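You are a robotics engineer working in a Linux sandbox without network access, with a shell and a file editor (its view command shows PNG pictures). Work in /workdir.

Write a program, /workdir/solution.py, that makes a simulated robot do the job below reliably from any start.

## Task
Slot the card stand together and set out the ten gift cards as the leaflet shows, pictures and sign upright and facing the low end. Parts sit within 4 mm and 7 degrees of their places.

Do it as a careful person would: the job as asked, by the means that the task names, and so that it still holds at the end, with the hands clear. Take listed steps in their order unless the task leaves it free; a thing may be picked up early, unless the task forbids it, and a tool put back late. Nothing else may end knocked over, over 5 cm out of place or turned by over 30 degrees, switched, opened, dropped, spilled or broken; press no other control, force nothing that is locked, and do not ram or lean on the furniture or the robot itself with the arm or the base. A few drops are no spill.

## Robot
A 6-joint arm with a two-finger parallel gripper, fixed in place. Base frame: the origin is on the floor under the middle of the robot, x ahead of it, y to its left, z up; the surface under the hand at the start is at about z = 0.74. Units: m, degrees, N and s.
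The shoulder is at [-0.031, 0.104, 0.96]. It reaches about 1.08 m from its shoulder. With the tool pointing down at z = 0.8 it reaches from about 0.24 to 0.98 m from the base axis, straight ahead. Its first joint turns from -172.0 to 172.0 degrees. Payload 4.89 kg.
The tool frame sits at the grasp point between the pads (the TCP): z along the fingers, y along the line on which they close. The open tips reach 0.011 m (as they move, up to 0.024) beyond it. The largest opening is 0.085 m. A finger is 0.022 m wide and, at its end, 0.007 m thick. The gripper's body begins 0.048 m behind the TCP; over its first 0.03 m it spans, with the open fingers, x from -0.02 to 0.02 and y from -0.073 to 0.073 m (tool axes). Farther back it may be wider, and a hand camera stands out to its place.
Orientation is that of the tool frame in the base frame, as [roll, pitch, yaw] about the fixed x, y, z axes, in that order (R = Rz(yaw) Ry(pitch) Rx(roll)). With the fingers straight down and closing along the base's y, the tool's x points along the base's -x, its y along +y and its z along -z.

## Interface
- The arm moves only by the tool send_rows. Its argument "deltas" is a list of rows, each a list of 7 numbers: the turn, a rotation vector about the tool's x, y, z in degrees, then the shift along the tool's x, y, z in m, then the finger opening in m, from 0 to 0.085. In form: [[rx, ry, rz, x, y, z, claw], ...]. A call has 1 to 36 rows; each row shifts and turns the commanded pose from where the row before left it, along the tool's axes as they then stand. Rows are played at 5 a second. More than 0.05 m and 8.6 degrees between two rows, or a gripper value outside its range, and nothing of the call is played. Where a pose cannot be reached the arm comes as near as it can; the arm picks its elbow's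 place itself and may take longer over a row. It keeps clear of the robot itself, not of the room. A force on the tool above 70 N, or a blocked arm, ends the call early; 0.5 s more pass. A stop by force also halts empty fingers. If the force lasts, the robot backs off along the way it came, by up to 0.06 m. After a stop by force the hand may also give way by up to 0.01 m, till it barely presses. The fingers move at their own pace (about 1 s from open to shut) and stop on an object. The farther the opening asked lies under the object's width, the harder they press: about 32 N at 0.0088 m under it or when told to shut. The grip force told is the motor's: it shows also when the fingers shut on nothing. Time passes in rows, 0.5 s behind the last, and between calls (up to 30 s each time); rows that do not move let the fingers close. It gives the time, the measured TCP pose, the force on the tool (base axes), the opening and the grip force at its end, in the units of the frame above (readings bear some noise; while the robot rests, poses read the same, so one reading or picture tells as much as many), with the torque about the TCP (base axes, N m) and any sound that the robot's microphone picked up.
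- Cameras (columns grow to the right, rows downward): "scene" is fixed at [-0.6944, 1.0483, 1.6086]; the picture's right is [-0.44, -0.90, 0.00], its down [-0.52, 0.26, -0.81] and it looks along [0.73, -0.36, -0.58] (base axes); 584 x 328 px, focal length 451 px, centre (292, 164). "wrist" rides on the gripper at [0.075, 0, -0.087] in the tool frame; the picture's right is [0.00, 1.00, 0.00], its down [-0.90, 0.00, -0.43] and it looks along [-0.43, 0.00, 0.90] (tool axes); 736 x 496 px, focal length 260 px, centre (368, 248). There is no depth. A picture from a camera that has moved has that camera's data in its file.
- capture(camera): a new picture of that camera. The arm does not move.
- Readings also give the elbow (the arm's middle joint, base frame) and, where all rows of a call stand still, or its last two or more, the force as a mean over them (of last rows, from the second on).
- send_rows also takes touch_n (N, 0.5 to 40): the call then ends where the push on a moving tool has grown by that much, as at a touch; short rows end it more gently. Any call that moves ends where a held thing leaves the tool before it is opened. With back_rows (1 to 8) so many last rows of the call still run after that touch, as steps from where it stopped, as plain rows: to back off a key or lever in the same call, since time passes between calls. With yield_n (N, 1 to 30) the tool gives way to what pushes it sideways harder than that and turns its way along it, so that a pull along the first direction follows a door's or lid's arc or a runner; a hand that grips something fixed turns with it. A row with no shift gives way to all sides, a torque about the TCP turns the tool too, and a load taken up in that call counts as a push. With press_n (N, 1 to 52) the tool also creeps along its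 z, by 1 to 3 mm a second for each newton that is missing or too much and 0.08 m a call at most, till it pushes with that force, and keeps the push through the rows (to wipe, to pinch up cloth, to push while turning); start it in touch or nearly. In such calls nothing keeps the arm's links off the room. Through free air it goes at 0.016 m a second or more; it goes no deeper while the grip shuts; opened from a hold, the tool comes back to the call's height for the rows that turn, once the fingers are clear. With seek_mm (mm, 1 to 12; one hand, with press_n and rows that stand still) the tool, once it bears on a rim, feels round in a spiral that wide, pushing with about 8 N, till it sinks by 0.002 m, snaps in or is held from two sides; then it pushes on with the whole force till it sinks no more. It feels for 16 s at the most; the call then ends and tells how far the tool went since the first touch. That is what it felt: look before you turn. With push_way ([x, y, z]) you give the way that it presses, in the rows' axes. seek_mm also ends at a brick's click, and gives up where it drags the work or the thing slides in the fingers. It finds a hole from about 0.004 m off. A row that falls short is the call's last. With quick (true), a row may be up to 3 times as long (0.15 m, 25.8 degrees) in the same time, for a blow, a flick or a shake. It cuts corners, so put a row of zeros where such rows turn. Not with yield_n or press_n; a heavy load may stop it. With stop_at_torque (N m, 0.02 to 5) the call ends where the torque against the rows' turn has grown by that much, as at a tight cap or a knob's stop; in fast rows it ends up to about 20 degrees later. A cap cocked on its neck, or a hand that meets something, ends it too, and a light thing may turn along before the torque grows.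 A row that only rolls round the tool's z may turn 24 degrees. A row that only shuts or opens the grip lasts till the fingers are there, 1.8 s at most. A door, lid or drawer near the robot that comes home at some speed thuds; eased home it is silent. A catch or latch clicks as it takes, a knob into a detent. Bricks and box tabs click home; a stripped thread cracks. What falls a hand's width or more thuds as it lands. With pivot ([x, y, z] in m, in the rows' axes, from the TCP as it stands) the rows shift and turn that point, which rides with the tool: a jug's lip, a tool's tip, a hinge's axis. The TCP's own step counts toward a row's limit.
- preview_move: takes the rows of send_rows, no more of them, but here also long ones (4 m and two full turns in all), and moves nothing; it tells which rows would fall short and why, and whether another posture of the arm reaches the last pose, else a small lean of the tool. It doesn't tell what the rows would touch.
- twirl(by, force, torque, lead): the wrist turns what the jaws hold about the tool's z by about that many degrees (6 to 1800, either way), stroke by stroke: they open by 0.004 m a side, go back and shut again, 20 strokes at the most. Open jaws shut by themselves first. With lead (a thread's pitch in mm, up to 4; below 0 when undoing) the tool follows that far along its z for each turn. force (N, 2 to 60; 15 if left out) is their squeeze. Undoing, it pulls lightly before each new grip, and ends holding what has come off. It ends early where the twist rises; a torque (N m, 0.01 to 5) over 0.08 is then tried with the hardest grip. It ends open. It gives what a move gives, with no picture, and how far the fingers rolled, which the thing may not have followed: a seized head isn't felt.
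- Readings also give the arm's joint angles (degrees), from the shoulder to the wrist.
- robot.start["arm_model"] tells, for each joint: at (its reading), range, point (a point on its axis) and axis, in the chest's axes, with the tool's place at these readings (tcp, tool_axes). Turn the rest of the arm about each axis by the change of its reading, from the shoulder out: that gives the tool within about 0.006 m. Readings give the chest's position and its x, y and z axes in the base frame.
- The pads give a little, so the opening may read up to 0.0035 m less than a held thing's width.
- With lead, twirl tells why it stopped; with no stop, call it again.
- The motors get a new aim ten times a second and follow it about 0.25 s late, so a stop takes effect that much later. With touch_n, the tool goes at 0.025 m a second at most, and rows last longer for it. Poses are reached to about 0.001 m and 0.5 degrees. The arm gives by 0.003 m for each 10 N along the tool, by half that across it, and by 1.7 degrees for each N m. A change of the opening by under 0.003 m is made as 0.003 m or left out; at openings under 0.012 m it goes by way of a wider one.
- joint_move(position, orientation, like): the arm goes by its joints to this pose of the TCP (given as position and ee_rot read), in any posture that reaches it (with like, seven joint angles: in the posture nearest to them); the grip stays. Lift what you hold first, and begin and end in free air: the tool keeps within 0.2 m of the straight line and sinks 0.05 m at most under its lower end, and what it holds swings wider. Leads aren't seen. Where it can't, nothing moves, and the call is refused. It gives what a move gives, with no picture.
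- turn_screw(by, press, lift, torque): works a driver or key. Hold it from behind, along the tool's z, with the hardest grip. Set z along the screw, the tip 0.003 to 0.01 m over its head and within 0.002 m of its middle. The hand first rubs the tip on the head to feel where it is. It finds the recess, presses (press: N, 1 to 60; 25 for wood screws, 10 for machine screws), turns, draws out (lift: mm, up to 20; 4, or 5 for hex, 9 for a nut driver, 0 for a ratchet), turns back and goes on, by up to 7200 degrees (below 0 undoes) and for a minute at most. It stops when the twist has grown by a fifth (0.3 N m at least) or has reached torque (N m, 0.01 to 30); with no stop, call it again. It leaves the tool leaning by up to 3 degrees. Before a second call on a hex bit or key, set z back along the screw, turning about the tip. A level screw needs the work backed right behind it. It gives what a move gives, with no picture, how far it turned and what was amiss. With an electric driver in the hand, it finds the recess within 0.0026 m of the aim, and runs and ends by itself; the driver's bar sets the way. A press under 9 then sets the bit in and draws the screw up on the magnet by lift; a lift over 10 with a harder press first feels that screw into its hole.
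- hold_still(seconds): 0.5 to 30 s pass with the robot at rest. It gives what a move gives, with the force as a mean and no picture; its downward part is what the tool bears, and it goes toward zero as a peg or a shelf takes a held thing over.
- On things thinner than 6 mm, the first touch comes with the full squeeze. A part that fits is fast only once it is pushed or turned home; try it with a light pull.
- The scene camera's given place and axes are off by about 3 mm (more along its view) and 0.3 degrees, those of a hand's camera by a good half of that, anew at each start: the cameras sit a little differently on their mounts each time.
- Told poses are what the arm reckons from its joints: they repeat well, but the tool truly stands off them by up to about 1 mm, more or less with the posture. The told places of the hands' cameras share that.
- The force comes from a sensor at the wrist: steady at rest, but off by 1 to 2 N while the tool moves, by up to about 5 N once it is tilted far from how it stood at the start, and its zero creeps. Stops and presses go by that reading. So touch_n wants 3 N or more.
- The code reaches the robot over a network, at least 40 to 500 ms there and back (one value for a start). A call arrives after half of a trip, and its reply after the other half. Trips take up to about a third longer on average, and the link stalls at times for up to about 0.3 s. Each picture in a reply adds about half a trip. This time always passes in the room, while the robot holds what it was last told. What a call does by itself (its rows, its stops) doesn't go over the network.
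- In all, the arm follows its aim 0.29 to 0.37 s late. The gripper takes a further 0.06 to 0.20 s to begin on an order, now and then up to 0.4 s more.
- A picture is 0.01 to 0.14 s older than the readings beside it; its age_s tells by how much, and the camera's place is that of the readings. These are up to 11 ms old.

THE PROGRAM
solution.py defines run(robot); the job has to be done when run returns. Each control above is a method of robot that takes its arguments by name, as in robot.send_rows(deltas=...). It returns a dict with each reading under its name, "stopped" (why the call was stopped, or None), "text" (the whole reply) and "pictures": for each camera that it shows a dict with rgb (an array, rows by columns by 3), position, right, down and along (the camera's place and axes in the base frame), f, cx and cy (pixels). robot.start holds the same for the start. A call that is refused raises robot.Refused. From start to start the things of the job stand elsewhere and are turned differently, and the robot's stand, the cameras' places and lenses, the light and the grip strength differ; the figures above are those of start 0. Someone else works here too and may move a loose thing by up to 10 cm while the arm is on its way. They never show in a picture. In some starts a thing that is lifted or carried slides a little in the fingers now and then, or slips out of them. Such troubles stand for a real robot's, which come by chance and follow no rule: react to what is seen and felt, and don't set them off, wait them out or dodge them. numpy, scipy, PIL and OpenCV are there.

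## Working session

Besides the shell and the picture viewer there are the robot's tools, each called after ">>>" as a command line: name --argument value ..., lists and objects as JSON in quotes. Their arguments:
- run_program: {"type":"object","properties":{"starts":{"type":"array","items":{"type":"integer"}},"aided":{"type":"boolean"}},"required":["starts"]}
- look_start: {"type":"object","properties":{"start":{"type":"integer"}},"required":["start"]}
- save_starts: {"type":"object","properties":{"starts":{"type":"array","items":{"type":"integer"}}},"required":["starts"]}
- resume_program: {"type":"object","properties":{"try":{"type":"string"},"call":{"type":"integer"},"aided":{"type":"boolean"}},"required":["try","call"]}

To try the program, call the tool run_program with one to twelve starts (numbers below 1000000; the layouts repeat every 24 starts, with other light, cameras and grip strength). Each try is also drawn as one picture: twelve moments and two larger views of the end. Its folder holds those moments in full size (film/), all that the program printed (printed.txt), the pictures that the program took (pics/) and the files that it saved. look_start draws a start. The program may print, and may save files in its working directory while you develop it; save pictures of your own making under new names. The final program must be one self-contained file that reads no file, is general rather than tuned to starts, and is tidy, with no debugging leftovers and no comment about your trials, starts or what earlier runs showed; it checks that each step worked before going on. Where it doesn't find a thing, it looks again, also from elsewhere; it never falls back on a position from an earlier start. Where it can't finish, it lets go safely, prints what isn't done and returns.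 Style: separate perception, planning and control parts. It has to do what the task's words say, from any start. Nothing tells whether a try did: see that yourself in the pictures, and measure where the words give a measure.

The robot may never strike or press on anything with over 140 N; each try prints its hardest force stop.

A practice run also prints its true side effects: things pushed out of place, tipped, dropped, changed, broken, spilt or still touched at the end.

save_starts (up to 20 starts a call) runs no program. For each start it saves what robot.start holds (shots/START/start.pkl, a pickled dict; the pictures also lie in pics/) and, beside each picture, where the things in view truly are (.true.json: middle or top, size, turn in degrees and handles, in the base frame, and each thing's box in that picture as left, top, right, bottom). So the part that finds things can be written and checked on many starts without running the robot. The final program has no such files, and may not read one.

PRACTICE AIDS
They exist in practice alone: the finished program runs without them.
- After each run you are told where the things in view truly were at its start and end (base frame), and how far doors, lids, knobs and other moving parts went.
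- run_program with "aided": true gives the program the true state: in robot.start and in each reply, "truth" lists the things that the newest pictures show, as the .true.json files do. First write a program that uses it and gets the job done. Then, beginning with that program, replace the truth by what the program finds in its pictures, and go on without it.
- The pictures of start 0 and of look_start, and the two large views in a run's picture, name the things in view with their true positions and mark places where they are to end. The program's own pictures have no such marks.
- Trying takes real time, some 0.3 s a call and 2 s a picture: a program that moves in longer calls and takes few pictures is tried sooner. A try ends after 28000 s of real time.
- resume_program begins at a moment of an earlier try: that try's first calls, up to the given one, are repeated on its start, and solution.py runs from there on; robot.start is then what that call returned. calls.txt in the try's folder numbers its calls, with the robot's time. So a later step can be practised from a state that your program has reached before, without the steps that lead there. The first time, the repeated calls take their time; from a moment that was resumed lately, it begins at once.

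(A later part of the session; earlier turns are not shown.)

```bash
cd /workdir; for s in 43 50 46 49; do echo "--- $s"; grep -E "^==|PRINT|ASKEW" runs/024_start$s/notes.txt | awk '{printf "%s | ", $0} END {print ""}' | sed 's/  */ /g' | cut -c1-3800; done
```

```text
--- 43
== left side move call 14 | ASKEW [ 5.39 0. -9.59 0. -3.66 0. ] | PRINT left side: it does not go in | PRINT backing off: the fingers did not close on it | == left side search call 109 | == left side retrieve call 118 | == left side move call 135 | == right side move call 150 | ASKEW [ 5.62 0. -3.26 0. -4.11 0. ] | == socket rail move call 177 | == four slot rail move call 195 | == three slot rail move call 215 | == red card move call 231 | == black card move call 245 | == white card move call 259 | == blue card move call 273 | ASKEW [ 9.31 0. -8.46 0. -2.86 0. ] | == purple card move call 300 | ASKEW [-8.6 0. -7.92 0. 5.95 0. ] | PRINT purple card: it does not go in | PRINT backing off: it does not go in | == purple card search call 437 | == purple card retrieve call 445 | == purple card move call 467 | == orange card move call 481 | == teal card move call 495 | ASKEW [10.18 0. -5.88 0. -5.98 0. ] | == pink card move call 524 | == green card move call 538 | == yellow card move call 552 | == left butterfly move call 566 | ASKEW [-6.9 0. -4.25 0. 4.16 0. ] | PRINT left butterfly: it is not where it should be | == left butterfly search call 582 | == right butterfly move call 633 | ASKEW [-6.53 0. -5.62 0. 4.79 0. ] | == sign move call 659 | ASKEW [ 3.64 0. -2.2 0. -1.61 0. ] | PRINT sign: it does not go in | PRINT backing off: it does not go in | == sign search call 834 | == sign retrieve call 842 | PRINT sign: it does not go in | PRINT backing off: it does not go in | == sign search call 1018 | == sign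 retrieve call 1026 | == sign move call 1042 | PRINT not done: left butterfly | PRINT calls 1063 views 235 real 4712 | 
--- 50
== left side move call 14 | ASKEW [-7.27 0. -2.13 0. 3.38 0. ] | PRINT left side: it does not go in | PRINT backing off: the fingers did not close on it | == left side search call 109 | == left side retrieve call 118 | == left side move call 135 | == right side move call 150 | ASKEW [-2.41 0. -3.46 0. 5.06 0. ] | PRINT right side: it does not go in | PRINT backing off: the fingers did not close on it | == right side search call 245 | == right side retrieve call 254 | == right side move call 270 | == socket rail move call 285 | == four slot rail move call 303 | == three slot rail move call 321 | PRINT three slot rail: it slipped out of the fingers | == three slot rail search call 331 | == three slot rail move call 340 | == red card move call 359 | == black card move call 373 | ASKEW [-6.29 0. -7.22 0. 1.49 0. ] | PRINT black card: it does not go in | PRINT backing off: it does not go in | == black card search call 510 | == black card retrieve call 527 | == black card move call 542 | == white card move call 556 | == blue card move call 570 | == purple card move call 584 | == orange card move call 598 | == teal card move call 612 | == pink card move call 626 | PRINT pink card: it does not go in | PRINT backing off: it does not go in | == pink card search call 763 | == green card move call 780 | == yellow card move call 794 | == left butterfly move call 808 | ASKEW [-6.66 0. -3.75 0. 3.67 0. ] | PRINT left butterfly: it slipped out of the fingers | == left butterfly search call 817 | == left butterfly lay_down call 825 | == left butterfly search call 833 | == left butterfly lay_down call 842 | == left butterfly search call 850 | == left butterfly lay_down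 call 859 | == left butterfly search call 867 | == left butterfly move call 876 | == left butterfly move call 886 | == right butterfly move call 900 | ASKEW [-7.13 0. -0.02 0. 4.29 0. ] | PRINT right butterfly: it does not go in | == right butterfly search call 980 | == right butterfly move call 989 | == right butterfly move call 999 | == sign move call 1013 | ASKEW [ 1.05 0. -10.49 0. 3.59 0. ] | PRINT not done: pink card | PRINT calls 1046 views 224 real 4555 | 
--- 46
== left side move call 14 | ASKEW [ 0.25 0. -1.45 0. -1.68 0. ] | == right side move call 29 | ASKEW [ 0.9 0. -1.11 0. 1.21 0. ] | PRINT right side: it does not go in | PRINT backing off: the fingers did not close on it | == right side search call 124 | == right side retrieve call 133 | == right side move call 149 | == socket rail move call 164 | PRINT socket rail: it is not where it should be | == socket rail search call 168 | == socket rail move call 176 | == four slot rail move call 194 | == three slot rail move call 212 | PRINT three slot rail: its notches do not take the sides | == three slot rail search call 245 | == three slot rail move call 253 | == red card move call 269 | == black card move call 283 | == white card move call 297 | == blue card move call 311 | ASKEW [-8.84 0. -7.77 0. 4.73 0. ] | == purple card move call 337 | == orange card move call 351 | == teal card move call 365 | == pink card move call 379 | == green card move call 393 | == yellow card move call 407 | == left butterfly move call 421 | ASKEW [-5.6 0. -0.43 0. 3.03 0. ] | == right butterfly move call 447 | ASKEW [-5.16 0. -1.6 0. 2.63 0. ] | == sign move call 473 | ASKEW [-3.47 0. -4.24 0. -2.09 0. ] | PRINT the stand is built and filled | PRINT calls 569 views 128 real 2743 | 
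--- 49
== left side move call 14 | == right side move call 29 | ASKEW [-6.33 0. -4.63 0. 2.11 0. ] | PRINT right side: it does not go in | PRINT backing off: the fingers did not close on it | == right side search call 124 | == right side retrieve call 133 | PRINT right side: the fingers did not close on it | == right side search call 139 | == right side retrieve call 147 | PRINT right side: the fingers did not close on it | == right side search call 153 | == right side retrieve call 162 | PRINT right side: the fingers did not close on it | == right side search call 168 | == right side retrieve call 176 | PRINT right side: the fingers did not close on it | == right side search call 182 | == right side retrieve call 191 | PRINT right side: it slipped out of the fingers | == right side search call 198 | == right side lay_down call 206 | == right side search call 214 | == right side retrieve call 222 | PRINT right side: it is not where it should be | == right side search call 262 | == right side retrieve call 271 | == right side move call 287 | == socket rail move call 302 | == four slot rail move call 320 | == three slot rail move call 340 | == red card move call 358 | == black card move call 372 | == white card move call 386 | == blue card move call 400 | == purple card move call 414 | == orange card move call 428 | == teal card move call 444 | == pink card move call 458 | == green card move call 472 | ASKEW [-4.28 0. -0.55 0. 1.43 0. ] | == yellow card move call 498 | ASKEW [-1.98 0. -1.35 0. -2.62 0. ] | == yellow card move call 510 | == left butterfly move call 524 | ASKEW [-6.56 0. -2.08 0. 3.55 0. ] | PRINT left butterfly: it is not where it should be | == left butterfly search call 552 | == left butterfly move call 560 | == left butterfly move call 570 | == right butterfly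 move call 584 | ASKEW [-6.26 0. -0.39 0. 4.89 0. ] | == sign move call 610 | PRINT the stand is built and filled | PRINT calls 632 views 144 real 3274 | 
```

```bash
cd /workdir; cat dev/sec.sh; cat dev/lg.py; cat dev/vs.py; sed -n 1,400p dev/sim.py
```

```text
#!/bin/bash
# sec.sh RUN.START "name" : the notes of that part
r=${1%.*}; s=${1#*.}; f=/workdir/runs/$(printf %03d $r)_start$s/notes.txt
awk -v n="== $2" '/^== /{f=(index($0,n)==1)} f' $f | grep -v "${3:-fit#}" | cut -c1-165
"""helpers to load a run's log"""
import sys,glob,pickle; sys.path.insert(0,'/workdir/dev')
from core import *
import core; core.note=lambda *a:None
np.set_printoptions(precision=2,suppress=True,linewidth=200)
def loadrun(n):
    D=glob.glob('/workdir/runs/%03d_%s'%(int(str(n).split('.')[0]),'start'+str(n).split('.')[1] if '.' in str(n) else '*'))[0]; L=pickle.load(open(D+'/log.pkl','rb'))
    class VS:
        def __getitem__(s,i):
            v=View.__new__(View); v.__dict__.update(L['views'][i]); v.rgb=cv2.imread(f'{D}/v{i:03d}.png')[...,::-1].copy(); v.white=L['views'][i].get('white',white_of(v.rgb)); return v
        def __len__(s): return len(L['views'])
    return L,VS()
def rectify(v,frame,ur,vr,s=8,grid=10,gain=1.3):
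    "frame's x-z plane"
    U,V=np.meshgrid(np.arange(ur[0],ur[1],1/s),np.arange(vr[1],vr[0],-1/s))
    q=v.project(apply(frame,np.stack([U,0*U,V],-1)))[0].astype(np.float32)
    im=cv2.convertScaleAbs(cv2.remap(v.rgb[...,::-1].copy(),q[...,0],q[...,1],cv2.INTER_CUBIC),alpha=gain); ov=im.copy()
    if grid:
        for a in range(int(np.ceil(ur[0]/grid))*grid,int(ur[1]),grid):
            x=int((a-ur[0])*s); cv2.line(ov,(x,0),(x,im.shape[0]),(255,255,0),1)
            for i in (im,ov): cv2.putText(i,str(a),(x+2,12),0,0.4,(0,0,255),1)
        for a in range(int(np.ceil(vr[0]/grid))*grid,int(vr[1]),grid):
            y=int((vr[1]-a)*s); cv2.line(ov,(0,y),(im.shape[1],y),(255,255,0),1)
            for i in (im,ov): cv2.putText(i,str(a),(2,y-2),0,0.4,(0,0,255),1)
    return cv2.addWeighted(im,0.7,ov,0.3,0)
def overlay(v,shape,pose,solids=(),s=3,pad=25,gain=1.3,size=None):
    m=EdgeMarks(v,shape,pose,solids).match(2)
    allp=v.project(apply(pose,np.r_[shape.start,shape.end]))[0]
    P=m.pixels if len(m.pixels)>3 else allp
    lo=np.clip(P.min(0)-pad,0,None).astype(int); hi=np.minimum(P.max(0)+pad,v.rgb.shape[1::-1]).astype(int)
    if size: s=min(size[0]/(hi-lo)[0],size[1]/(hi-lo)[1])
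    im=cv2.convertScaleAbs(cv2.resize(v.rgb[lo[1]:hi[1],lo[0]:hi[0],::-1],None,fx=s,fy=s,interpolation=cv2.INTER_CUBIC),alpha=gain)
    r=m.misfit(pose)
    for p,e in zip(m.pixels,r):
        cv2.circle(im,tuple(np.round(((p-lo+.5)*s-.5)*16).astype(int)),20,(0,255,0) if abs(e)<.9 else (0,0,255),-1,cv2.LINE_AA,4)
    if size:
        out=np.zeros((size[1],size[0],3),np.uint8); im=im[:size[1],:size[0]]; out[:im.shape[0],:im.shape[1]]=im; im=out
    return im
def save(ims,cols=99,name='a'):
    h=max(i.shape[0] for i in ims); 
    rows=[np.hstack([np.pad(i,((0,h-i.shape[0]),(0,2),(0,0))) for i in ims[k:k+cols]]) for k in range(0,len(ims),cols)]
    w=max(r.shape[1] for r in rows)
    cv2.imwrite(f'/workdir/view/{name}.png',np.vstack([np.pad(r,((0,2),(0,w-r.shape[1]),(0,0))) for r in rows]))
"""vs.py RUN.START 20,21,22 [cols] [scale] [crop x,y,z,half]: montage of views"""
from lg import *
L,V=loadrun(sys.argv[1]); ims=[]; cols=int(sys.argv[3]) if len(sys.argv)>3 else 2; sc=float(sys.argv[4]) if len(sys.argv)>4 else 1
kit=next(iter(L['checkpoints'].values()))['kit']
for i in map(int,sys.argv[2].split(',')):
    v=V[i]; im=v.rgb[...,::-1].copy()
    if len(sys.argv)>5:
        *p,h=map(float,sys.argv[5].split(',')); c=v.project(apply(kit,p))[0]; im=cv2.getRectSubPix(im,(int(2*h),int(1.5*h)),tuple(map(float,c)))
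    im=cv2.resize(im,None,fx=sc,fy=sc,interpolation=cv2.INTER_CUBIC if sc>1 else cv2.INTER_AREA); cv2.putText(im,f'v{i}',(3,18),0,.6,(0,0,255),2); ims.append(im)
save(ims,cols)
"""my own rough physics model of the kit, with a stand-in robot; perception is replaced by truth + noise"""
import sys,os; os.environ['OMP_NUM_THREADS']=os.environ['OPENBLAS_NUM_THREADS']='1'; sys.path.insert(0,'/workdir/dev')
import mujoco,pickle,json,time,types,glob
LOG=[]
def note(*a): LOG.append(' '.join(str(x) for x in a))
note_truth=note_found=checkpoint=lambda *a:None
ncall=lambda:0
import numpy as np
np.set_printoptions(precision=1,suppress=True,linewidth=200)
for f in sorted(glob.glob(os.environ.get('SRC','/workdir/src')+'/m*.py')): exec(compile(open(f).read(),f,'exec'))
_print=print
def print(*a): note('PRINT',*a)
NAMES='blue green white red orange teal black purple pink yellow'.split()
def truekit(s):
    for t in json.load(open(f'/workdir/shots/{s}/pics/000_scene.true.json'))['things']:
        if t['name']=='blue gift card': return shift(t['centre'][0]*1000,t['centre'][1]*1000,767)@turn(Z,t['yaw'])@shift(235.5,181.2,0)
def quat(p): return Rotation.from_matrix(p[:3,:3]).as_quat(scalar_first=True)
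def S(v): return ' '.join('%.6f'%x for x in v)
def G(b,pose=np.eye(4),extra=''):
    b=np.array(b,float); return f'<geom type="box" pos="{S(apply(pose,b.mean(0))/1000)}" quat="{S(quat(pose))}" size="{S((b[1]-b[0])/2000)}" {extra}/>'
def slotted(x,y,z,floor,slots,extra=''):
    "a bar along x with slots (x, length, width, mouth) on its middle line"
    ym=sum(y)/2; w=max(s[3] for s in slots); out=[box(x,y,(z[0],floor)),box(x,(y[0],ym-w/2),(floor,z[1])),box(x,(ym+w/2,y[1]),(floor,z[1]))]; ch=[]
    ends=[x[0]]+[e for s in sorted(slots) for e in (s[0]-s[1]/2,s[0]+s[1]/2)]+[x[1]]
    out+=[box((a,b),(ym-w/2,ym+w/2),(floor,z[1])) for a,b in zip(ends[::2],ends[1::2])]
    for c,l,n,m in slots:
        for sg in (-1,1):
            if m<w: out.append(box((c-l/2,c+l/2),(ym+sg*m/2,ym+sg*w/2),(floor,z[1])))
            if n<m:
                out.append(box((c-l/2,c+l/2),(ym+sg*n/2,ym+sg*(m/2+2)),(floor,z[1]-2.5)))
                d=(m-n)/2; ch.append((box((-l/2,l/2),(0,sg*2),(0,np.hypot(d,2.5))),shift(c,ym+sg*n/2,z[1]-2.5)@turn(X,-sg*np.degrees(np.arctan2(d,2.5)))))
    return [(b,np.eye(4)) for b in out]+ch
def placed(pose,l): return [(b,pose@p) for b,p in l]
def plain(l): return [(b,np.eye(4)) for b in l]
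def statics(leaf):
    g=plain([box((-900,440),(-248,500),(-60,-27)),box((-399,399),(-218,100),(-27,-12)),box((-135,-125.3),(-20,20),(-12,-2)),box((125.3,135),(-20,20),(-12,-2)),box((-20,20),(-96,-86.3),(-12,-2)),box((-20,20),(86.3,96),(-12,-2)),box((-2000,2000),(-2000,2000),(-800,-767)),box((-96.4,96.4),(-62,86),(-12,0))])
    g+=slotted((-125,125),(-86,-62),(-12,0),-9,[(0,161.3,7.2,7.2)])
    for sg in (-1,1):
        g+=placed(shift(sg*100,0,0)@turn(Z,90),slotted((-62,86),(-4,4),(-12,0),-9,[(11,91.3,7.2,7.2)]))+plain([box((sg*104,sg*125),(-62,86),(-12,0))])
        g+=slotted((sg*88-54,sg*88+54),(-177,-152),(-12,0),-9,[(sg*88,91.3,7.2,7.2)])
    for y in range(-183,66,62): g+=slotted((-378,-193),(y-10,y+10),(-12,0),-9,[(x,66,2.7,5.5) for x in (-335,-235)])
    g+=placed(shift(370,-121.7,0)@turn(Z,90),slotted((-88.3,89.7),(-12,12),(-12,0),-9,[(0,161.3,7.2,7.2)]))
    for y in (11,72): g+=slotted((356,381),(y-12.5,y+12.5),(-12,4),-9,[(368.6,8.8,8.8,8.8)])
    return g+[(box((-212,212),(0,6),(0,300)),leaf)]
def part_geoms(p):
    if isinstance(p,Rail):
        n,so=RAIL_HOLES[p.name]
        g=slotted((-143,143),(-12,12),(-16,0),-13,[(x,66,3.1,5.5) for x in slot_places(n)]+[(x,8.8,8.8,8.8) for x in (-127,127) if so])
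        return g+plain([box(x,(-12,12),(-20,-16)) for x in ((-143,-103.5),(-96.5,96.5),(103.5,143))])
    if isinstance(p,Topper):
        return plain([TOPPER.boxes[0]])+[(box((-9,9),(-3,3),(-7,7)),shift(sg*11.5,0,79)@turn(Y,-sg*55)) for sg in (-1,1)]+[(box((-7,7),(-3,3),(-8.5,8.5)),shift(sg*10,0,62)) for sg in (-1,1)]
    return plain(p.shape.boxes)
ARC=np.polyfit(np.linspace(0,.0425,20),[(tip_reach(2000*q)-tip_reach(0))/1000 for q in np.linspace(0,.0425,20)],2)[::-1]
def model(parts,leaf,mu):
    t=tip_reach(0); x=f'''<mujoco><option timestep="0.00125" cone="elliptic" impratio="5" integrator="implicitfast" iterations="30" tolerance="1e-7"/>
<default><geom solref="0.004 1" solimp="0.97 0.998 0.0003" friction="{mu} 0.005 0.0001" density="650" contype="1" conaffinity="3"/></default><worldbody>'''
    x+=''.join(G(b,p) for b,p in statics(leaf))
    for i,p in enumerate(parts): x+=f'<body name="p{i}" pos="{i*.4-4} 1.5 -0.7"><freejoint/>'+''.join(G(b,q) for b,q in part_geoms(p))+'</body>'
    H='contype="2" conaffinity="0" mass="0"'; x+='<body name="aim" mocap="true"/><body name="hand" gravcomp="1"><freejoint/><inertial pos="0 0 0" mass="1" diaginertia=".01 .01 .01"/>'
    x+=''.join(G(b,extra=H) for b in (box((-20,20),(-24,24),(-70,-48)),box((-38,38),(-42,42),(-240,-66)),box((38,100),(-22,22),(-125,-75))))
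    for k,a in enumerate((0,180)):
        x+=f'<body gravcomp="1" quat="{S(quat(turn(Z,a)))}"><inertial pos="0 0 0" mass=".05" diaginertia="1e-4 1e-4 1e-4"/><joint name="y{k}" type="slide" axis="0 1 0" range="0 .0425" armature=".5" damping="60" solreflimit=".004 1"/><joint name="z{k}" type="slide" axis="0 0 1" armature=".2"/>'
        x+=G(box((-11,11),(0,3),(t-38,t)),extra=H+' priority="1" friction="0.9 0.005 0.0001" condim="4"')
        x+=''.join(G(so.boxes[j],so.pose,H) for so in gripper_solids(np.eye(4),0)[:3] for j in range(len(so.boxes)) if not (j==0 and len(so.boxes)>1))+G(box((-11,11),(3,7.5),(t-38,t)),extra=H)+'</body>'
    E='solref=".004 1" solimp=".99 .999 .001"'
    x+='</body></worldbody><equality><weld body1="aim" body2="hand" solref="-5000 -100" solimp=".5 .5 .001" torquescale="1"/>'+f'<joint joint1="y0" joint2="y1" {E}/>'+''.join(f'<joint joint1="z{k}" joint2="y{k}" polycoef="0 {ARC[1]} {ARC[2]} 0 0" {E}/>' for k in (0,1))
    return mujoco.MjModel.from_xml_string(x+'</equality><actuator><position joint="y0" kp="40000" forcerange="-60 60"/></actuator></mujoco>')
class Robot:
    class Refused(Exception): pass
    def __init__(s,start,kit,parts,rng):
        s.kit,s.rng,s.parts,s.kin=kit,rng,parts,Kinematics(start)
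        a=rng.uniform(-12,12); s.leaf=shift(rng.uniform(-90,90),rng.uniform(126,150)+212*abs(np.sin(np.radians(a))),-27)@turn(Z,a)@turn(X,-35)
        s.m=model(parts,s.leaf,rng.uniform(.35,.6)); s.d=mujoco.MjData(s.m); s.h=s.m.body('hand').id; s.hq=7*len(parts); s.claw=85.; s.slip=None; s.off=0; s.t=0; s.calls=0; s.film=[]; s.hard=0
        s.geoms=[np.flatnonzero(s.m.geom_bodyid==i+1) for i in range(len(parts))]
        s.hand(kit@shift(0,-100,300)@turn(Z,-90)@FINGERS_DOWN)
    def hand(s,pose,claw=85.):
        s.aim=pose; p=inverse(s.kit)@pose; s.d.qpos[s.hq:s.hq+7]=np.r_[p[:3,3]/1000,quat(p)]; s.d.mocap_pos[0]=p[:3,3]/1000; s.d.mocap_quat[0]=quat(p); s.claw=claw
        s.d.qpos[s.hq+7:]=[claw/2000,(tip_reach(claw)-tip_reach(0))/1000]*2; s.d.ctrl[0]=claw/2000; s.d.qvel[6*len(s.parts):]=0
    def put(s,part,pose):
        i=s.parts.index(part); p=inverse(s.kit)@pose; s.d.qpos[7*i:7*i+7]=np.r_[p[:3,3]/1000,quat(p)]; s.d.qvel[6*i:6*i+6]=0
    def at(s,k): q=s.d.qpos[k:k+7]; return s.kit@pose_of(Rotation.from_quat(q[3:],scalar_first=True).as_matrix(),q[:3]*1000)
    def true(s,part): return s.at(7*s.parts.index(part))
    def force(s): return s.kit[:3,:3]@(s.d.qpos[s.hq:s.hq+3]-s.d.mocap_pos[0])*s.K
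    K=10000.
    def quiet(s):
        "nothing moves and the hand touches nothing"
        g=s.m.geom_bodyid[s.d.contact.geom]
        return np.abs(s.d.qvel[:6*len(s.parts)].reshape(-1,6)*(1,1,1,.03,.03,.03)).max()<.004 and not (g>=s.h).any()
    def tick(s,dt,claw):
        s.t+=dt; s.claw+=np.clip(claw-s.claw,-85*dt,85*dt); s.d.ctrl[0]=(s.claw-(2 if s.claw<=0 else 0))/2000
        p=inverse(s.kit)@s.aim; s.d.mocap_pos[0]=p[:3,3]/1000; s.d.mocap_quat[0]=quat(p)
        if s.slip and s.t>s.slip[0]:
            i=s.parts.index(s.slip[1]); s.m.geom_conaffinity[s.geoms[i]]=1; s.m.body_conaffinity[i+1]=1; s.d.qvel[6*i+3:6*i+6]+=s.rng.normal(size=3)*.3; s.off=(s.t+.4,i); s.slip=None; s.left=s.t+.25
            note('   SLIP at',apply(inverse(s.kit),s.true(s.parts[i])[:3,3]))
        if s.off and s.t>s.off[0] and s.apart(s.off[1]): s.m.geom_conaffinity[s.geoms[s.off[1]]]=3; s.m.body_conaffinity[s.off[1]+1]=3; s.off=0
        if s.calm>3 and not s.off:
            keep=s.d.qpos[s.hq:].copy(); s.hand(s.aim,s.claw); mujoco.mj_kinematics(s.m,s.d); mujoco.mj_collision(s.m,s.d)
            if s.quiet(): return
            s.d.qpos[s.hq:]=keep; s.calm=0
        mujoco.mj_step(s.m,s.d,int(round(dt/s.m.opt.timestep))); s.calm=s.calm+1 if s.quiet() else 0
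    def apart(s,i): return Blocks([Solid(s.true(s.parts[i]),s.parts[i].shape.boxes,())]).gaps(hand_blocks(round(max(0,s.claw))),s.at(s.hq)).min()>1
    calm=0; left=None
    def wait(s,t):
        s.calm=0
        for _ in range(int(t/.02)): s.tick(.02,s.claw)
    def send_rows(s,deltas,touch_n=None,press_n=None):
        s.calls+=1; f0=s.force(); stopped=None
        if s.slip and s.slip[0] is None: s.slip=None
        for n,r in enumerate(deltas):
            step=np.r_[np.array(r[3:6])*1000,r[:3]]; a=s.aim; L=np.linalg.norm(step[:3])
            if L>50.01 or np.linalg.norm(step[3:])>8.6: raise s.Refused('long row %s'%step)
            T=max(.2,L/25) if touch_n else .2
            if len(deltas)==1: T=max(T,abs(r[6]*1000-s.claw)/85+.15)
            if n%4==0 and step.any():
                q=s.kin.posture(a@twist(step))
                if q is None or q[0][2]<2 or abs(q[0][5])>175: note('   UNREACHABLE row',None if q is None else q[0])
            N=int(np.ceil(T/(.01 if L>10 and not touch_n else .02))); dt=T/N
            for i in range(N):
                if press_n: a=a@shift(z=np.clip(2*(press_n+s.force()@a[:3,2]),-16,16)*dt)
                s.aim=a@twist(step*(i+1)/N); s.tick(dt,r[6]*1000); f=s.force(); s.hard=max(s.hard,np.linalg.norm(f))
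                if s.left and s.t>s.left: stopped='the held thing left the tool'; s.left=None
                elif touch_n and L>0 and -(f-f0)@(a[:3,:3]@step[:3])/L>touch_n: stopped='touch'
                elif np.linalg.norm(f)>70 and L>0 and f@(a[:3,:3]@step[:3])<0 and i>2: stopped='force'
                if stopped: break
            if stopped: break
        if stopped: s.aim=s.at(s.hq)
        for _ in range(40 if s.slip or s.off or s.left else 6): s.tick(.02,r[6]*1000)
        if s.left and s.t>s.left: stopped='the held thing left the tool'; s.left=None
        s.film.append((len(LOG),s.d.qpos.copy()))
        return s.reply(stopped)
    def reply(s,stopped=None):
        p=s.at(s.hq); return dict(position=p[:3,3]/1000,ee_rot=Rotation.from_matrix(p[:3,:3]).as_euler('xyz',degrees=True),wrist_force=s.force(),grip_width=max(0,2*s.d.qpos[s.hq+7]),stopped=stopped)
RGB=dict(blue=(60,110,200),green=(70,150,70),white=(240,240,240),red=(200,40,40),orange=(230,130,40),teal=(20,140,140),black=(40,40,40),purple=(130,70,180),pink=(240,150,190),yellow=(235,210,60),side=(130,80,45),rail=(235,200,130),butterfly=(255,110,220),sign=(150,220,255))
def draw(r,qpos,centre,az=-70,el=35,span=420,size=(330,260),ghost=None):
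    m=r.m; d=mujoco.MjData(m); d.qpos[:]=qpos; mujoco.mj_kinematics(m,d)
    fw=-np.array([np.cos(np.radians(az))*np.cos(np.radians(el)),np.sin(np.radians(az))*np.cos(np.radians(el)),np.sin(np.radians(el))]); rt=np.cross(fw,Z); rt/=np.linalg.norm(rt); dn=np.cross(fw,rt); k=span/size[0]
    u,v=np.meshgrid((np.arange(size[0])-size[0]/2)*k,(np.arange(size[1])-size[1]/2)*k); O=centre+u[...,None]*rt+v[...,None]*dn-fw*2000
    D=np.full(u.shape,np.inf); im=np.zeros((*u.shape,3))
        R,c,h=d.geom_xmat[g].reshape(3,3),d.geom_xpos[g]*1000,m.geom_size[g]*1000; b=m.geom_bodyid[g]
        col=(200,175,130) if b==0 else (70,70,80) if b>len(r.parts) else next(RGB[w] for w in r.parts[b-1].name.split() if w in RGB)
        if b==0 and h.max()>200: col=(80,120,105) if abs(h[0]-399)<1 else (205,205,200) if h.max()<1500 else (90,70,50)
        q=(corners_of([np.array([-h,h])])[0]@R.T+c-centre)@np.array([rt,dn]).T/k+np.array(size)/2; lo,hi=np.clip(q.min(0),0,9999).astype(int),np.clip(q.max(0)+2,0,9999).astype(int); w=np.s_[lo[1]:hi[1],lo[0]:hi[0]]
        o=(O[w]-c)@R; ray=fw@R+1e-9; a1,a2=(-h-o)/ray,(h-o)/ray; near=np.minimum(a1,a2); t=near.max(-1); hit=(t<np.maximum(a1,a2).min(-1))&(t<D[w])
        sh=.55+.45*np.abs(R.T@np.array([.3,-.45,.84])); D[w][hit]=t[hit]; im[w][hit]=np.array(col)[::-1]*sh[near.argmax(-1)[hit],None]
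    e=np.abs(cv2.Laplacian(np.minimum(D,5000),-1))>3; im[e]*=.6
    return im.astype(np.uint8)
def montage(ims,cols=4,name='a'):
    ims=ims+[ims[0]*0]*(-len(ims)%cols); cv2.imwrite(f'/workdir/view/{name}.png',np.vstack([np.hstack(ims[i:i+cols]) for i in range(0,len(ims),cols)]))

class Virtual(Builder):
    def __init__(s,start,rng):
        d=pickle.load(open(f'/workdir/shots/{start}/start.pkl','rb')); s.kit=truekit(start); s.board=Part('base',BOARD,s.kit); s.board.done=True; s.list_parts(); s.held=s.grip=None; s.rng=rng
        s.r=r=Robot(d,s.kit,s.parts,rng); r.start={**d,**r.reply()}; r.start['ee_rot']=d['ee_rot']; s.arm=Arm(r); s.arm.take_readings(r.reply()); s.arm.aim=s.arm.pose.copy(); s.arm.look=s.arm.look_from_afar=lambda:None
        for p in s.parts:
            if isinstance(p,Card): p.pose=s.kit@CARD_HOLDERS[NAMES.index(p.name.split()[0])]@turn(X,-3)
            if isinstance(p,Rail): p.pose=s.kit@shift({'s':200,'t':255,'f':311}[p.name[0]],-60,8)@turn(Z,90)
            if p.printed: p.face=1
            r.put(p,raised(p.pose,.05))
    def noisy(s,part,k=1.): return s.r.true(part)@shift(*part.shape.middle)@twist(s.rng.normal(size=6)*(.3,.3,.3,.3,.3,.3)*k)@shift(*-part.shape.middle)
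    def nearest(s,part,pose,true):
        flips=part.shape.flips() if part.printed else [turn(Z,a) for a in part.turns]
        return min((true@f for f in flips),key=lambda q:np.linalg.norm(difference(pose,q)[3:]))
    def recognise(s,part,view,pose):
        q=s.nearest(part,pose,s.noisy(part,.5)); e=difference(pose,q)
        if np.linalg.norm(e[:3])>5 or np.linalg.norm(e[3:])>13: s.lose(part,pose); raise Setback('it is not where it should be')
        part.pose=q
    def audit(s,views,found=None):
        for p in s.parts:
            if p.pose is not None and p is not found:
                q=s.nearest(p,p.pose,s.r.true(p)); e=np.linalg.norm(apply(q,p.shape.skin)-apply(p.pose,p.shape.skin),axis=1).mean()
                if e>7: print(f'{p.name}: it is no longer where it was'); s.lose(p,p.pose)
    def search(s,part):
        s.arm.claw=85.; s.look_from(next(s.room().viewpoints(part.last_seen),raised(s.arm.aim,60))); s.r.wait(1.5)
        q=s.noisy(part,1.3); mid=s.place_of(q,part.shape.middle)
        note('   FOUND',part.name,mid,'normal slant %.0f up slant %.0f'%(slant(q[:3,1]),slant(q[:3,2]))); s.falls.append((part.name,inverse(s.kit)@q))
        if mid[2]<-100: raise Setback('it was not found')
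        part.oriented=not part.printed or q[2,1]<.5
        part.pose=q if part.oriented else q@part.shape.flips()[2*int(s.rng.integers(2))]
        s.audit([],part)
    def check_seat(s,part):
        if isinstance(part,Rail): s.grip=inverse(s.arm.pose)@s.nearest(part,s.arm.pose@s.grip,s.noisy(part,.3))
        part.pose=s.arm.pose@s.grip; b=part.bearers[0]
        if b is not s.board: b.pose=s.nearest(b,b.pose,s.noisy(b,.2))
    def measure_slide(s,part,seat,rim):
        s.arm.move(s.tool_for(seat,y=-7.5,z=rim+12),s.tool_for(seat,z=rim+12),step=8)
        e=difference(s.arm.pose@s.grip,s.nearest(part,s.arm.pose@s.grip,s.r.true(part)))[0]+s.rng.normal()*.4
        if abs(e)<part.drift: s.grip=s.grip@part.slid(e,apply(inverse(s.grip),(0,0,tip_reach(s.arm.holding)-8)))
    def seat_now(s,p):
        seat=p.seat()@(shift(-SLACK+.1,-SLACK+.1) if isinstance(p,Side) else np.eye(4)); p.pose=seat; s.r.calm=0
        if isinstance(p,(Card,Topper)): seat=s.nearest(p.bearers[0],p.bearers[0].pose,s.r.true(p.bearers[0]))@p.place
        s.r.put(p,raised(seat,.05))
    def move(s,part,pick,stopover):
        if not s.unblocking_now and part is not s.victim and part.tries<=1 and part.name not in dict(s.falls) and s.undisturbed(part):
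            note('   (skipped)'); s.r.hand(hand_pose(s.kit,0,-100,330),s.arm.claw); s.arm.take_readings(s.r.reply()); s.arm.aim=s.r.aim.copy(); s.seat_now(part); s.r.wait(.2); return
        Builder.move(s,part,pick,stopover)
    unblocking_now=False
    def unblock(s,*a):
        s.unblocking_now=True
        try: Builder.unblock(s,*a)
        finally: s.unblocking_now=False
    def undisturbed(s,part):
        lost=[Solid(s.r.true(p),p.shape.boxes,()) for p in s.parts if p.name in dict(s.falls) and not p.done]
        return (not lost or Blocks(lost).gaps(part.shape.blocks,[s.r.true(part),part.seat()]).min()>4) and np.linalg.norm(difference(s.r.true(part),part.pose)[:3])<4
    def close_on(s,part,*a,**k):
        Builder.close_on(s,part,*a,**k)
        if part is s.victim and s.when: s.r.slip=(s.r.t+s.when,part); s.when=None
        e=difference(s.arm.pose@s.grip,s.nearest(part,s.arm.pose@s.grip,s.r.true(part))); note('      grip error',e)
    def let_go(s,part):
        s.r.slip=None; Builder.let_go(s,part); s.r.wait(.6)
    def wrong(s):
        out=[]
        for p in s.parts:
            ref=s.kit@p.place if p.bearers[0] is s.board else min((s.r.true(p.bearers[0])@turn(Z,a) for a in (0,180)),key=lambda q:abs(wrap(heading(q)-heading(s.kit))))@p.place
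            e=min((difference(ref,s.r.true(p)@turn(Z,a)) for a in p.turns),key=lambda e:np.linalg.norm(e[3:]))
            if np.linalg.norm(e[:3])>4 or np.linalg.norm(e[3:])>9: out.append(p.name)
        return out
exec(os.environ.get('SET',''))
KINDS=dict(Side=(0,2),Rail=(2,5),Card=(5,15),Topper=(15,17),Sign=(17,18))
def trial(kind,seed):
    LOG.clear(); rng=np.random.default_rng(seed); b=Virtual(int(rng.integers(24)),rng); k=int(rng.integers(*KINDS[kind])); b.falls=[]; b.victim=b.parts[k]; b.when=rng.uniform(.7,4.8)
    for p in b.parts[:k]: b.seat_now(p); p.done=True
    b.r.wait(.4); t0=time.time()
    try: b.finish() if hasattr(b,'finish') else b.build()
    except Setback as e: note('STOP',e)
    except Exception as e:
        import traceback; note('CRASH',traceback.format_exc()[-600:])
    b.log=list(LOG); b.time=time.time()-t0
    return b
def summary(b):
    steps=[l.split(' call')[0].split()[-1] for l in b.log if l.startswith('== ') and (l[3:].startswith(tuple(dict(b.falls)) or ('?',)) or 'unblock' in l)]
    short=''.join(dict(search='s',move='m',retrieve='R',lay_down='L',drag='D').get(x,x[0].upper()) for x in steps); w=b.wrong()
    f=b.falls and (apply(b.falls[0][1],b.victim.shape.middle).round().astype(int).tolist(),round(slant(b.falls[0][1][:3,1])),round(slant(b.falls[0][1][:3,2])))
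    flags=[k for k in ('UNREACHABLE','CRASH','STOP','no longer','NO PLAN') if any(k in l for l in b.log)]
    return f"{'FAIL' if w else 'ok  '} {b.victim.name[:10]:10s} {f} {short} {' '.join(flags)} {[x[:9] for x in w[:3]] or ''} {b.r.hard:.0f}N {b.time:.0f}s"
if __name__=='__main__':
    kind=sys.argv[1]
    for seed in range(*map(int,sys.argv[2:])):
        b=trial(kind,seed); _print(kind,seed,summary(b),flush=True)
        pickle.dump((b.log,b.r.film,b.r.d.qpos.copy(),b.falls),open(f'/tmp/sim/{kind}{seed}.pkl','wb'))
```

```bash
cd /workdir; dev/sec.sh 24.43 "left butterfly" | head -50; echo; dev/sec.sh 24.50 "pink card" | awk 'NR<14 || /PRINT|FOUND|==|NO PLAN|stand|SLIDE|orient/' | head -50; echo;  dev/sec.sh 24.50 "left butterfly" | grep -v audit | head -70
```

```text
== left butterfly move call 566
   recognise left butterfly v 120 edges 0.87 0.85 evidence 0.70
   grasp [  0.     0.    89.15 180.     0.     0.  ] 30.0 way [ 0.  0. 18.] 1 False
   gripped 6.1000000000000005 [-0.3 -0.2  0.8]
   lifted 6.1000000000000005
   ASKEW [-6.9   0.   -4.25  0.    4.16  0.  ]
   feel 576 [ 0.  0. -8.] -> [-0.45 -0.13  7.78] F [-0.2 -0.4  3.4]
      ASTRAY [ 0.17  0.28  1.58 -0.11 -0.02 -0.17]
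   recognise left butterfly v 122 edges 0.19 0.17 evidence -0.86
PRINT left butterfly: it is not where it should be
== left butterfly search call 582
   FOUND#2 left butterfly v 123 call 590 mid [ 23. 189.   6.] normal slant 114 edges 0.61 evidence -0.21 TRUE []
   FOUND#3 left butterfly v 127 call 599 mid [ 13. 190.  18.] normal slant 116 edges 0.59 evidence -0.21 TRUE []
   FOUND#4 left butterfly v 131 call 608 mid [-31. -74.   5.] normal slant 84 edges 0.69 evidence -0.10 TRUE []
   FOUND#5 left butterfly v 135 call 617 mid [ -79. -163.    3.] normal slant 126 edges 0.55 evidence -0.12 TRUE []
   FOUND#6 left butterfly v 139 call 625 mid [114. 195.  98.] normal slant 36 edges 0.66 evidence -0.01 TRUE []
   FOUND#7 left butterfly v 143 call 633 mid [-58.  40.  35.] normal slant 113 edges 0.80 evidence 0.46 TRUE []
      audit [674. 180. 802.] edges 0.81 evidence 0.83 [ 0.11  0.46 -0.11  0.57  0.27  0.58]
      audit [703. 281. 869.] edges 0.77 evidence 0.27 [-0.26 -0.36 -0.45 -1.45  0.06 -0.31]
      audit [702. 280. 910.] edges 0.64 evidence 1.28 [ 0.49 -0.24 -0.45 -0.02 -0.6   0.08]
      audit [703. 210. 910.] edges 0.33 evidence 0.49 [-0.76 -0.88  0.43 -0.67 -0.12 -0.48]
      audit [656. 175. 865.] edges 0.65 evidence 1.25 [ 0.12 -0.42  0.69 -0.11 -0.16  0.25]
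      audit [715. -88. 810.] edges 0.88 evidence -0.11 [-1.04 -0.7  -0.1   0.05 -0.36 -0.13]
NO PLAN left butterfly [ -73.42   26.45   83.15 -144.13   66.05  -12.99]

== pink card move call 626
   recognise pink card v 131 edges 0.92 0.87 evidence 1.03
      truth-belief [ 1.96  0.05 -0.54] yaw -0.1 tilt 6 believed 5.8
   grasp [  0.     0.   101.02 180.     0.     0.  ] 30.0 way [ 0. -0. 18.] 1 False
   gripped 2.0 [-0.8 -0.3  0.9]
   lifted 2.0
      truth-belief [ 2.03 -0.58 -0.11] yaw -0.1 tilt 2 believed 1.7
   feel 636 [ 0.  0. -8.] -> [ 0.12 -0.08 12.09] F [-0.92 -0.78  1.2 ]
   feel 638 [ 0.  -7.5  1. ] -> [ 0.42 -7.85 12.39] F [-0.64 -0.5   0.9 ]
   SLIDE#14 v133 [7.5  1.75] [0.54 0.84] injected None
   feel 648 [ 0.  0. -8.] -> [-0.05  0.03 13.21] F [-0.64 -0.64  1.1 ]
   feel 649 [-1.2  0.  -8. ] -> [-1.32  0.17 13.21] F [-0.42 -1.13  0.5 ]
   feel 650 [ 1.2  0.  -8. ] -> [ 1.23  0.18 13.21] F [-0.49 -0.78  1.1 ]
   SLIDE#15 v137 [ 7.75  5.5   2.75 -6.25] [0.52 0.55 0.51 0.89] injected None
   SLIDE#16 v141 [  6.75   3.5  -14.  ] [0.54 0.52 0.87] injected None
PRINT pink card: it does not go in
   stand [ -88. -124.  -12.    0.    0.    0.] 0.202346913832568 -0.0
   SLIDE#17 v145 [13.75 10.75] [0.78 0.57] injected None
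   SLIDE#18 v149 [11.75  4.25] [0.86 0.55] injected None
   SLIDE#19 v153 [9.75 3.25] [0.9  0.58] injected None
PRINT backing off: it does not go in
== pink card search call 763
   FOUND#5 pink card v 157 call 771 mid [-295.   -9.    5.] normal slant 180 edges 0.92 evidence 0.69 TRUE [([-294.0, -8.0, 5.0], 90)]
   FOUND#6 pink card v 161 call 780 mid [-295.   -9.    5.] normal slant 0 edges 0.93 evidence 0.75 TRUE [([-294.0, -8.0, 5.0], 90)]
      orient [None, np.float64(0.9228919197673175), None, np.float64(0.18014503728619935)]
NO PLAN pink card [-295.98  -53.26    5.    -89.66    1.06   -0.78]

== left butterfly move call 808
   recognise left butterfly v 171 edges 0.85 0.80 evidence 0.72
   grasp [  0.     0.    89.15 180.     0.     0.  ] 30.0 way [ 0. -0. 18.] 1 False
   gripped 6.1000000000000005 [-1.  -0.8  1. ]
   lifted 6.1000000000000005
   ASKEW [-6.66  0.   -3.75  0.    3.67  0.  ]
   CALL 815 stopped: stopped in row 11: the held thing left the tool; the commanded pose is now the measured one []
PRINT left butterfly: it slipped out of the fingers
== left butterfly search call 817
   FOUND#7 left butterfly v 172 call 825 mid [ 208. -109.   -8.] normal slant 2 edges 0.81 evidence 0.98 TRUE []
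NO PLAN pink card [-295.98  -53.26    5.    -89.66    1.06   -0.78]
== left butterfly lay_down call 825
   grasp [  0.    22.18  36.    69.28 -69.28  69.28] 31.8 way [ 0.  0. 18.] 1 False
   gripped 8.1 [-1.  -0.7  1. ]
   lifted 8.1
   lowered True 0.14405094948301667
== left butterfly search call 833
   FOUND#8 left butterfly v 176 call 842 mid [254. -61.  -8.] normal slant 1 edges 0.84 evidence 0.98 TRUE []
NO PLAN pink card [-295.98  -53.26    5.    -89.66    1.06   -0.78]
== left butterfly lay_down call 842
   grasp [  0.    22.18  36.    69.28 -69.28  69.28] 31.8 way [ 0.  0. 18.] 1 False
   gripped 8.1 [-0.8 -0.8  1. ]
   lifted 8.1
   lowered True -0.23511900007508757
== left butterfly search call 850
   FOUND#9 left butterfly v 180 call 859 mid [254. -60.  -8.] normal slant 0 edges 0.88 evidence 0.98 TRUE []
NO PLAN pink card [-295.98  -53.26    5.    -89.66    1.06   -0.78]
== left butterfly lay_down call 859
   grasp [  0.    22.18  36.    69.28 -69.28  69.28] 31.8 way [ 0.  0. 18.] 1 False
   gripped 8.1 [-1.  -0.8  1.2]
   lifted 8.1
   lowered True -0.05402252081103143
== left butterfly search call 867
   FOUND#10 left butterfly v 184 call 876 mid [254. -60.  -8.] normal slant 180 edges 0.87 evidence 0.99 TRUE []
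NO PLAN pink card [-295.98  -53.26    5.    -89.66    1.06   -0.78]
== left butterfly move call 876
   grasp [   0.    -20.49   53.05 -105.38  105.38   36.28] 31.8 way [ 0.  0. 18.] 1 False
   gripped 8.1 [-1.6 -0.7  1.7]
   lifted 8.1
   feel 882 [ 0.  0. -8.] -> [ 0.18 -0.44 -0.63] F [-0.71 -0.56  1.1 ]
   recognise left butterfly v 188 edges 0.88 0.86 evidence 0.72
released left butterfly [-0.48 -0.89  0.16 -0.21 -0.04  0.42] True
NO PLAN pink card [-295.98  -53.26    5.    -89.66    1.06   -0.78]
== left butterfly move call 886
   recognise left butterfly v 189 edges 0.94 0.94 evidence 0.72
   grasp [  0.     0.    89.15 180.     0.     0.  ] 30.0 way [-0.  0. 18.] 1 False
   gripped 6.1000000000000005 [-0.7 -0.6  0.9]
   lifted 6.1000000000000005
      ASTRAY [ 0.65 -0.76 -1.16  0.1  -0.32 -0.05]
   feel 896 [ 0.  0. -8.] -> [-0.14 -0.58 -0.29] F [ 0.08 -1.34  2.4 ]
   recognise left butterfly v 191 edges 0.93 0.91 evidence 0.25
released left butterfly [-0.5  -1.09  0.14  0.23  0.11  0.07] True
NO PLAN pink card [-295.98  -53.26    5.    -89.66    1.06   -0.78]
```

```bash
cd /workdir; dev/sec.sh 24.46 "three slot rail" | grep -v audit | head -50; dev/sec.sh 24.46 "socket rail" | grep -v audit | head -24; grep -n "audit" runs/024_start49/notes.txt | tail -20
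```

```text
== three slot rail move call 212
   recognise three slot rail v 49 edges 0.99 0.99 evidence 1.00
      truth-belief [ 0.53  0.26 -0.94] yaw -179.9 tilt 0 believed 0.1
   grasp [  0.     0.    16.83 180.     0.     0.  ] 38.0 way [-0.  0. 18.] 1 False
   gripped 24.0 [-0.2  0.6 -0.3]
   lifted 24.0
      truth-belief [ 0.59 -0.12 -1.05] yaw -179.9 tilt 8 believed 8.0
   feel 222 [ 4.5  2.2 -3. ] -> [3.36 2.46 7.22] F [-0.21  0.07 -0.8 ]
   feel 223 [ 0.   2.2 -7. ] -> [-0.24  2.42  7.32] F [-0.35  0.35 -1.1 ]
   feel 224 [-0.7  2.2 -7. ] -> [-0.24  2.28  7.22] F [-0.42  0.   -0.8 ]
   feel 225 [ 0.7  2.2 -7. ] -> [1.03 2.14 7.22] F [-0.42  0.28 -0.7 ]
   feel 226 [-1.4  2.2 -7. ] -> [-1.73  2.35  7.12] F [-0.85  0.57 -0.7 ]
   feel 227 [ 1.4  2.2 -7. ] -> [1.17 2.28 7.02] F [-0.64  0.35 -0.5 ]
   feel 228 [-0.35  2.2  -7.  ] -> [-0.39  2.14  7.02] F [-0.56  0.57 -1.4 ]
   feel 229 [ 0.35  2.2  -7.  ] -> [0.55 2.48 5.03] F [-0.49  0.35 -0.6 ]
   feel 230 [-1.05  2.2  -7.  ] -> [-1.14  2.47  6.82] F [-0.49  0.64 -0.4 ]
   feel 231 [ 1.05  2.2  -7.  ] -> [0.62 2.38 4.62] F [-0.35  0.78 -0.7 ]
   feel 232 [-2.1  2.2 -7. ] -> [-2.08  2.25  6.62] F [-0.64  0.21 -0.9 ]
   feel 233 [ 2.1  2.2 -7. ] -> [2.47 2.24 6.63] F [-0.64 -0.35 -0.2 ]
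   feel 234 [-2.8  2.2 -7. ] -> [-2.41  2.17  6.62] F [-0.14  0.14 -0.6 ]
   feel 235 [ 2.8  2.2 -7. ] -> [2.54 2.45 6.73] F [-0.56  0.57 -0.7 ]
   feel 236 [ 0.   2.2 -7. ] -> [0.02 2.82 4.62] F [ 0.    0.14 -0.1 ]
   feel 237 [-0.7  2.2 -7. ] -> [-0.98  1.7   6.43] F [-0.35  1.2  -0.8 ]
   feel 238 [ 0.7  2.2 -7. ] -> [0.92 2.38 5.12] F [-0.35  0.35 -0.3 ]
PRINT three slot rail: its notches do not take the sides
   lowered True -0.31763758483384663
== three slot rail search call 245
   FOUND#2 three slot rail v 51 call 253 mid [  -0. -164.   10.] normal slant 90 edges 0.94 evidence 0.47 TRUE [([0.0, -165.0, 10.0], 0)]
      identify [[0.27, 0.08], [0.01, -0.11], [0.49, 0.7], [0.15, 0.04]]
      wrong [9.]
== three slot rail move call 253
   recognise three slot rail v 55 edges 0.96 0.96 evidence 0.35
      truth-belief [-0.32  0.79 -0.94] yaw 0.2 tilt 0 believed 0.0
   grasp [  0.     0.    16.83 180.     0.     0.  ] 38.0 way [ 0.    0.03 18.  ] 1 False
   gripped 24.0 [ 0.  -0.1 -0.3]
   lifted 24.0
      truth-belief [ 0.77 -0.87 -0.54] yaw 0.3 tilt 8 believed 7.8
   feel 263 [ 4.5  2.2 -3. ] -> [2.98 1.75 7.5 ] F [ 0.07  0.35 -1.  ]
   feel 264 [ 0.   2.2 -7. ] -> [0.08 1.96 3.7 ] F [-0.28  1.13 -0.4 ]
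   feel 265 [ 0.  -0.6 -7. ] -> [0.13 0.02 0.7 ] F [ 0.    0.99 -0.5 ]
   recognise three slot rail v 57 edges 0.91 0.91 evidence 0.26
      truth-belief [-0.01 -0.58 -0.82] yaw -0.2 tilt 0 believed 0.2
released three slot rail [-0.08 -0.05  0.76  0.04 -0.2   0.14] True
== socket rail move call 164
   recognise socket rail v 38 edges 0.09 0.00 evidence -0.93
PRINT socket rail: it is not where it should be
== socket rail search call 168
   FOUND#1 socket rail v 39 call 176 mid [178. -43.  -2.] normal slant 90 edges 0.95 evidence 0.94 TRUE [([178.0, -43.0, -2.0], 0)]
      identify [[0.27, 0.08], [-0.13, -0.24], [0.49, 0.64], [0.01, -0.1]]
      wrong [10. 79. 29.]
== socket rail move call 176
   recognise socket rail v 43 edges 1.00 1.00 evidence 1.00
      truth-belief [ 0.15  0.53 -1.01] yaw -0.1 tilt 0 believed 0.2
   grasp [  0.     0.    11.83 180.     0.     0.  ] 38.0 way [-0.03  0.05 18.  ] 1 False
   gripped 24.0 [0.3 0.6 0.9]
   lifted 24.0
      truth-belief [ 0.36 -0.38 -0.19] yaw -0.2 tilt 8 believed 7.8
   feel 186 [ 4.5  2.2 -3. ] -> [3.12 2.26 7.65] F [-0.49 -0.07 -0.6 ]
   feel 187 [ 0.   2.2 -7. ] -> [-0.34  1.81  7.36] F [-0.28 -0.85 -0.8 ]
   feel 188 [-0.7  2.2 -7. ] -> [-0.76  2.82  7.26] F [-0.21 -0.35 -0.4 ]
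   feel 189 [ 0.7  2.2 -7. ] -> [0.65 2.62 3.45] F [-0.07 -0.35 -0.1 ]
   feel 190 [ 0.7 -0.6 -7. ] -> [ 0.7  -0.28  0.45] F [-0.42  0.71 -0.4 ]
   recognise socket rail v 45 edges 0.84 0.84 evidence 0.20
      truth-belief [ 0.34 -0.54 -0.84] yaw 0.0 tilt 0 believed 0.1
released socket rail [ 0.41  0.02  0.47 -0.02 -0.09 -0.06] True
670:      audit [431. 638. 868.] edges 0.84 evidence 0.50 [ 0.17 -0.52  0.8  -0.17 -0.03 -0.22]
671:      audit [480. 588. 868.] edges 0.54 evidence 0.73 [ 0.43 -0.44  0.25 -0.92  0.16 -0.04]
672:      audit [325. 677. 826.] edges 0.76 evidence 1.08 [-0.22 -0.45  0.23 -0.26 -0.14 -0.15]
673:      audit [374. 628. 827.] edges 0.70 evidence 0.78 [-0.06  0.08  0.33  0.05 -0.42 -0.05]
674:      audit [422. 580. 827.] edges 0.88 evidence 0.83 [-0.44 -0.08 -0.01 -0.12 -0.15 -0.2 ]
759:      audit [405. 660. 826.] edges 0.89 evidence 0.20 [ 0.23 -0.05  0.14 -0.14 -0.1   0.1 ]
760:      audit [372. 626. 785.] edges 0.99 evidence 0.36 [ 0.31 -0.16 -0.14  0.75  0.19  0.  ]
761:      audit [391. 742. 911.] edges 0.48 evidence 0.89 [ 0.84  0.16 -0.12 -0.73  0.55 -0.02]
762:      audit [440. 695. 911.] edges 0.60 evidence 0.64 [ 0.05 -2.02  0.67 -0.09  0.3  -0.09]
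763:      audit [489. 646. 911.] edges 0.91 evidence 0.32 [ 0.36  0.03 -0.27 -0.34 -0.42 -0.41]
764:      audit [334. 735. 868.] edges 0.54 evidence 0.58 [ 0.12 -1.46 -1.15 -2.16  0.06  0.35]
765:      audit [382. 685. 868.] edges 0.89 evidence 1.02 [ 0.52 -0.12  0.93 -1.42 -0.31  0.26]
766:      audit [431. 638. 868.] edges 0.93 evidence 0.77 [ 0.45 -0.16  1.08 -0.02 -0.16 -0.24]
767:      audit [480. 588. 868.] edges 0.78 evidence 0.64 [ 0.26  0.18  0.51 -0.85 -0.22 -0.44]
768:      audit [325. 677. 826.] edges 0.87 evidence 0.87 [ 0.07 -0.52  0.93 -0.24  0.04 -0.4 ]
769:      audit [374. 628. 827.] edges 0.80 evidence 1.18 [-0.36 -0.29 -0.76 -0.39  0.05 -0.04]
770:      audit [422. 580. 827.] edges 0.83 evidence 0.90 [ 0.13  0.19  0.38 -0.1  -0.21 -0.33]
771:      audit [348. 782. 919.] edges 0.75 evidence 0.13 [ 0.29 -0.23 -0.4  -0.31 -0.3   0.07]
772:      audit [531. 599. 919.] edges 0.81 evidence 0.06 [-0.21  0.08 -1.08 -0.48  0.03 -0.24]
773:      audit [346. 600. 775.] edges 0.88 evidence 0.68 [ 0.73  0.54  0.5   1.17 -0.27 -0.21]
```

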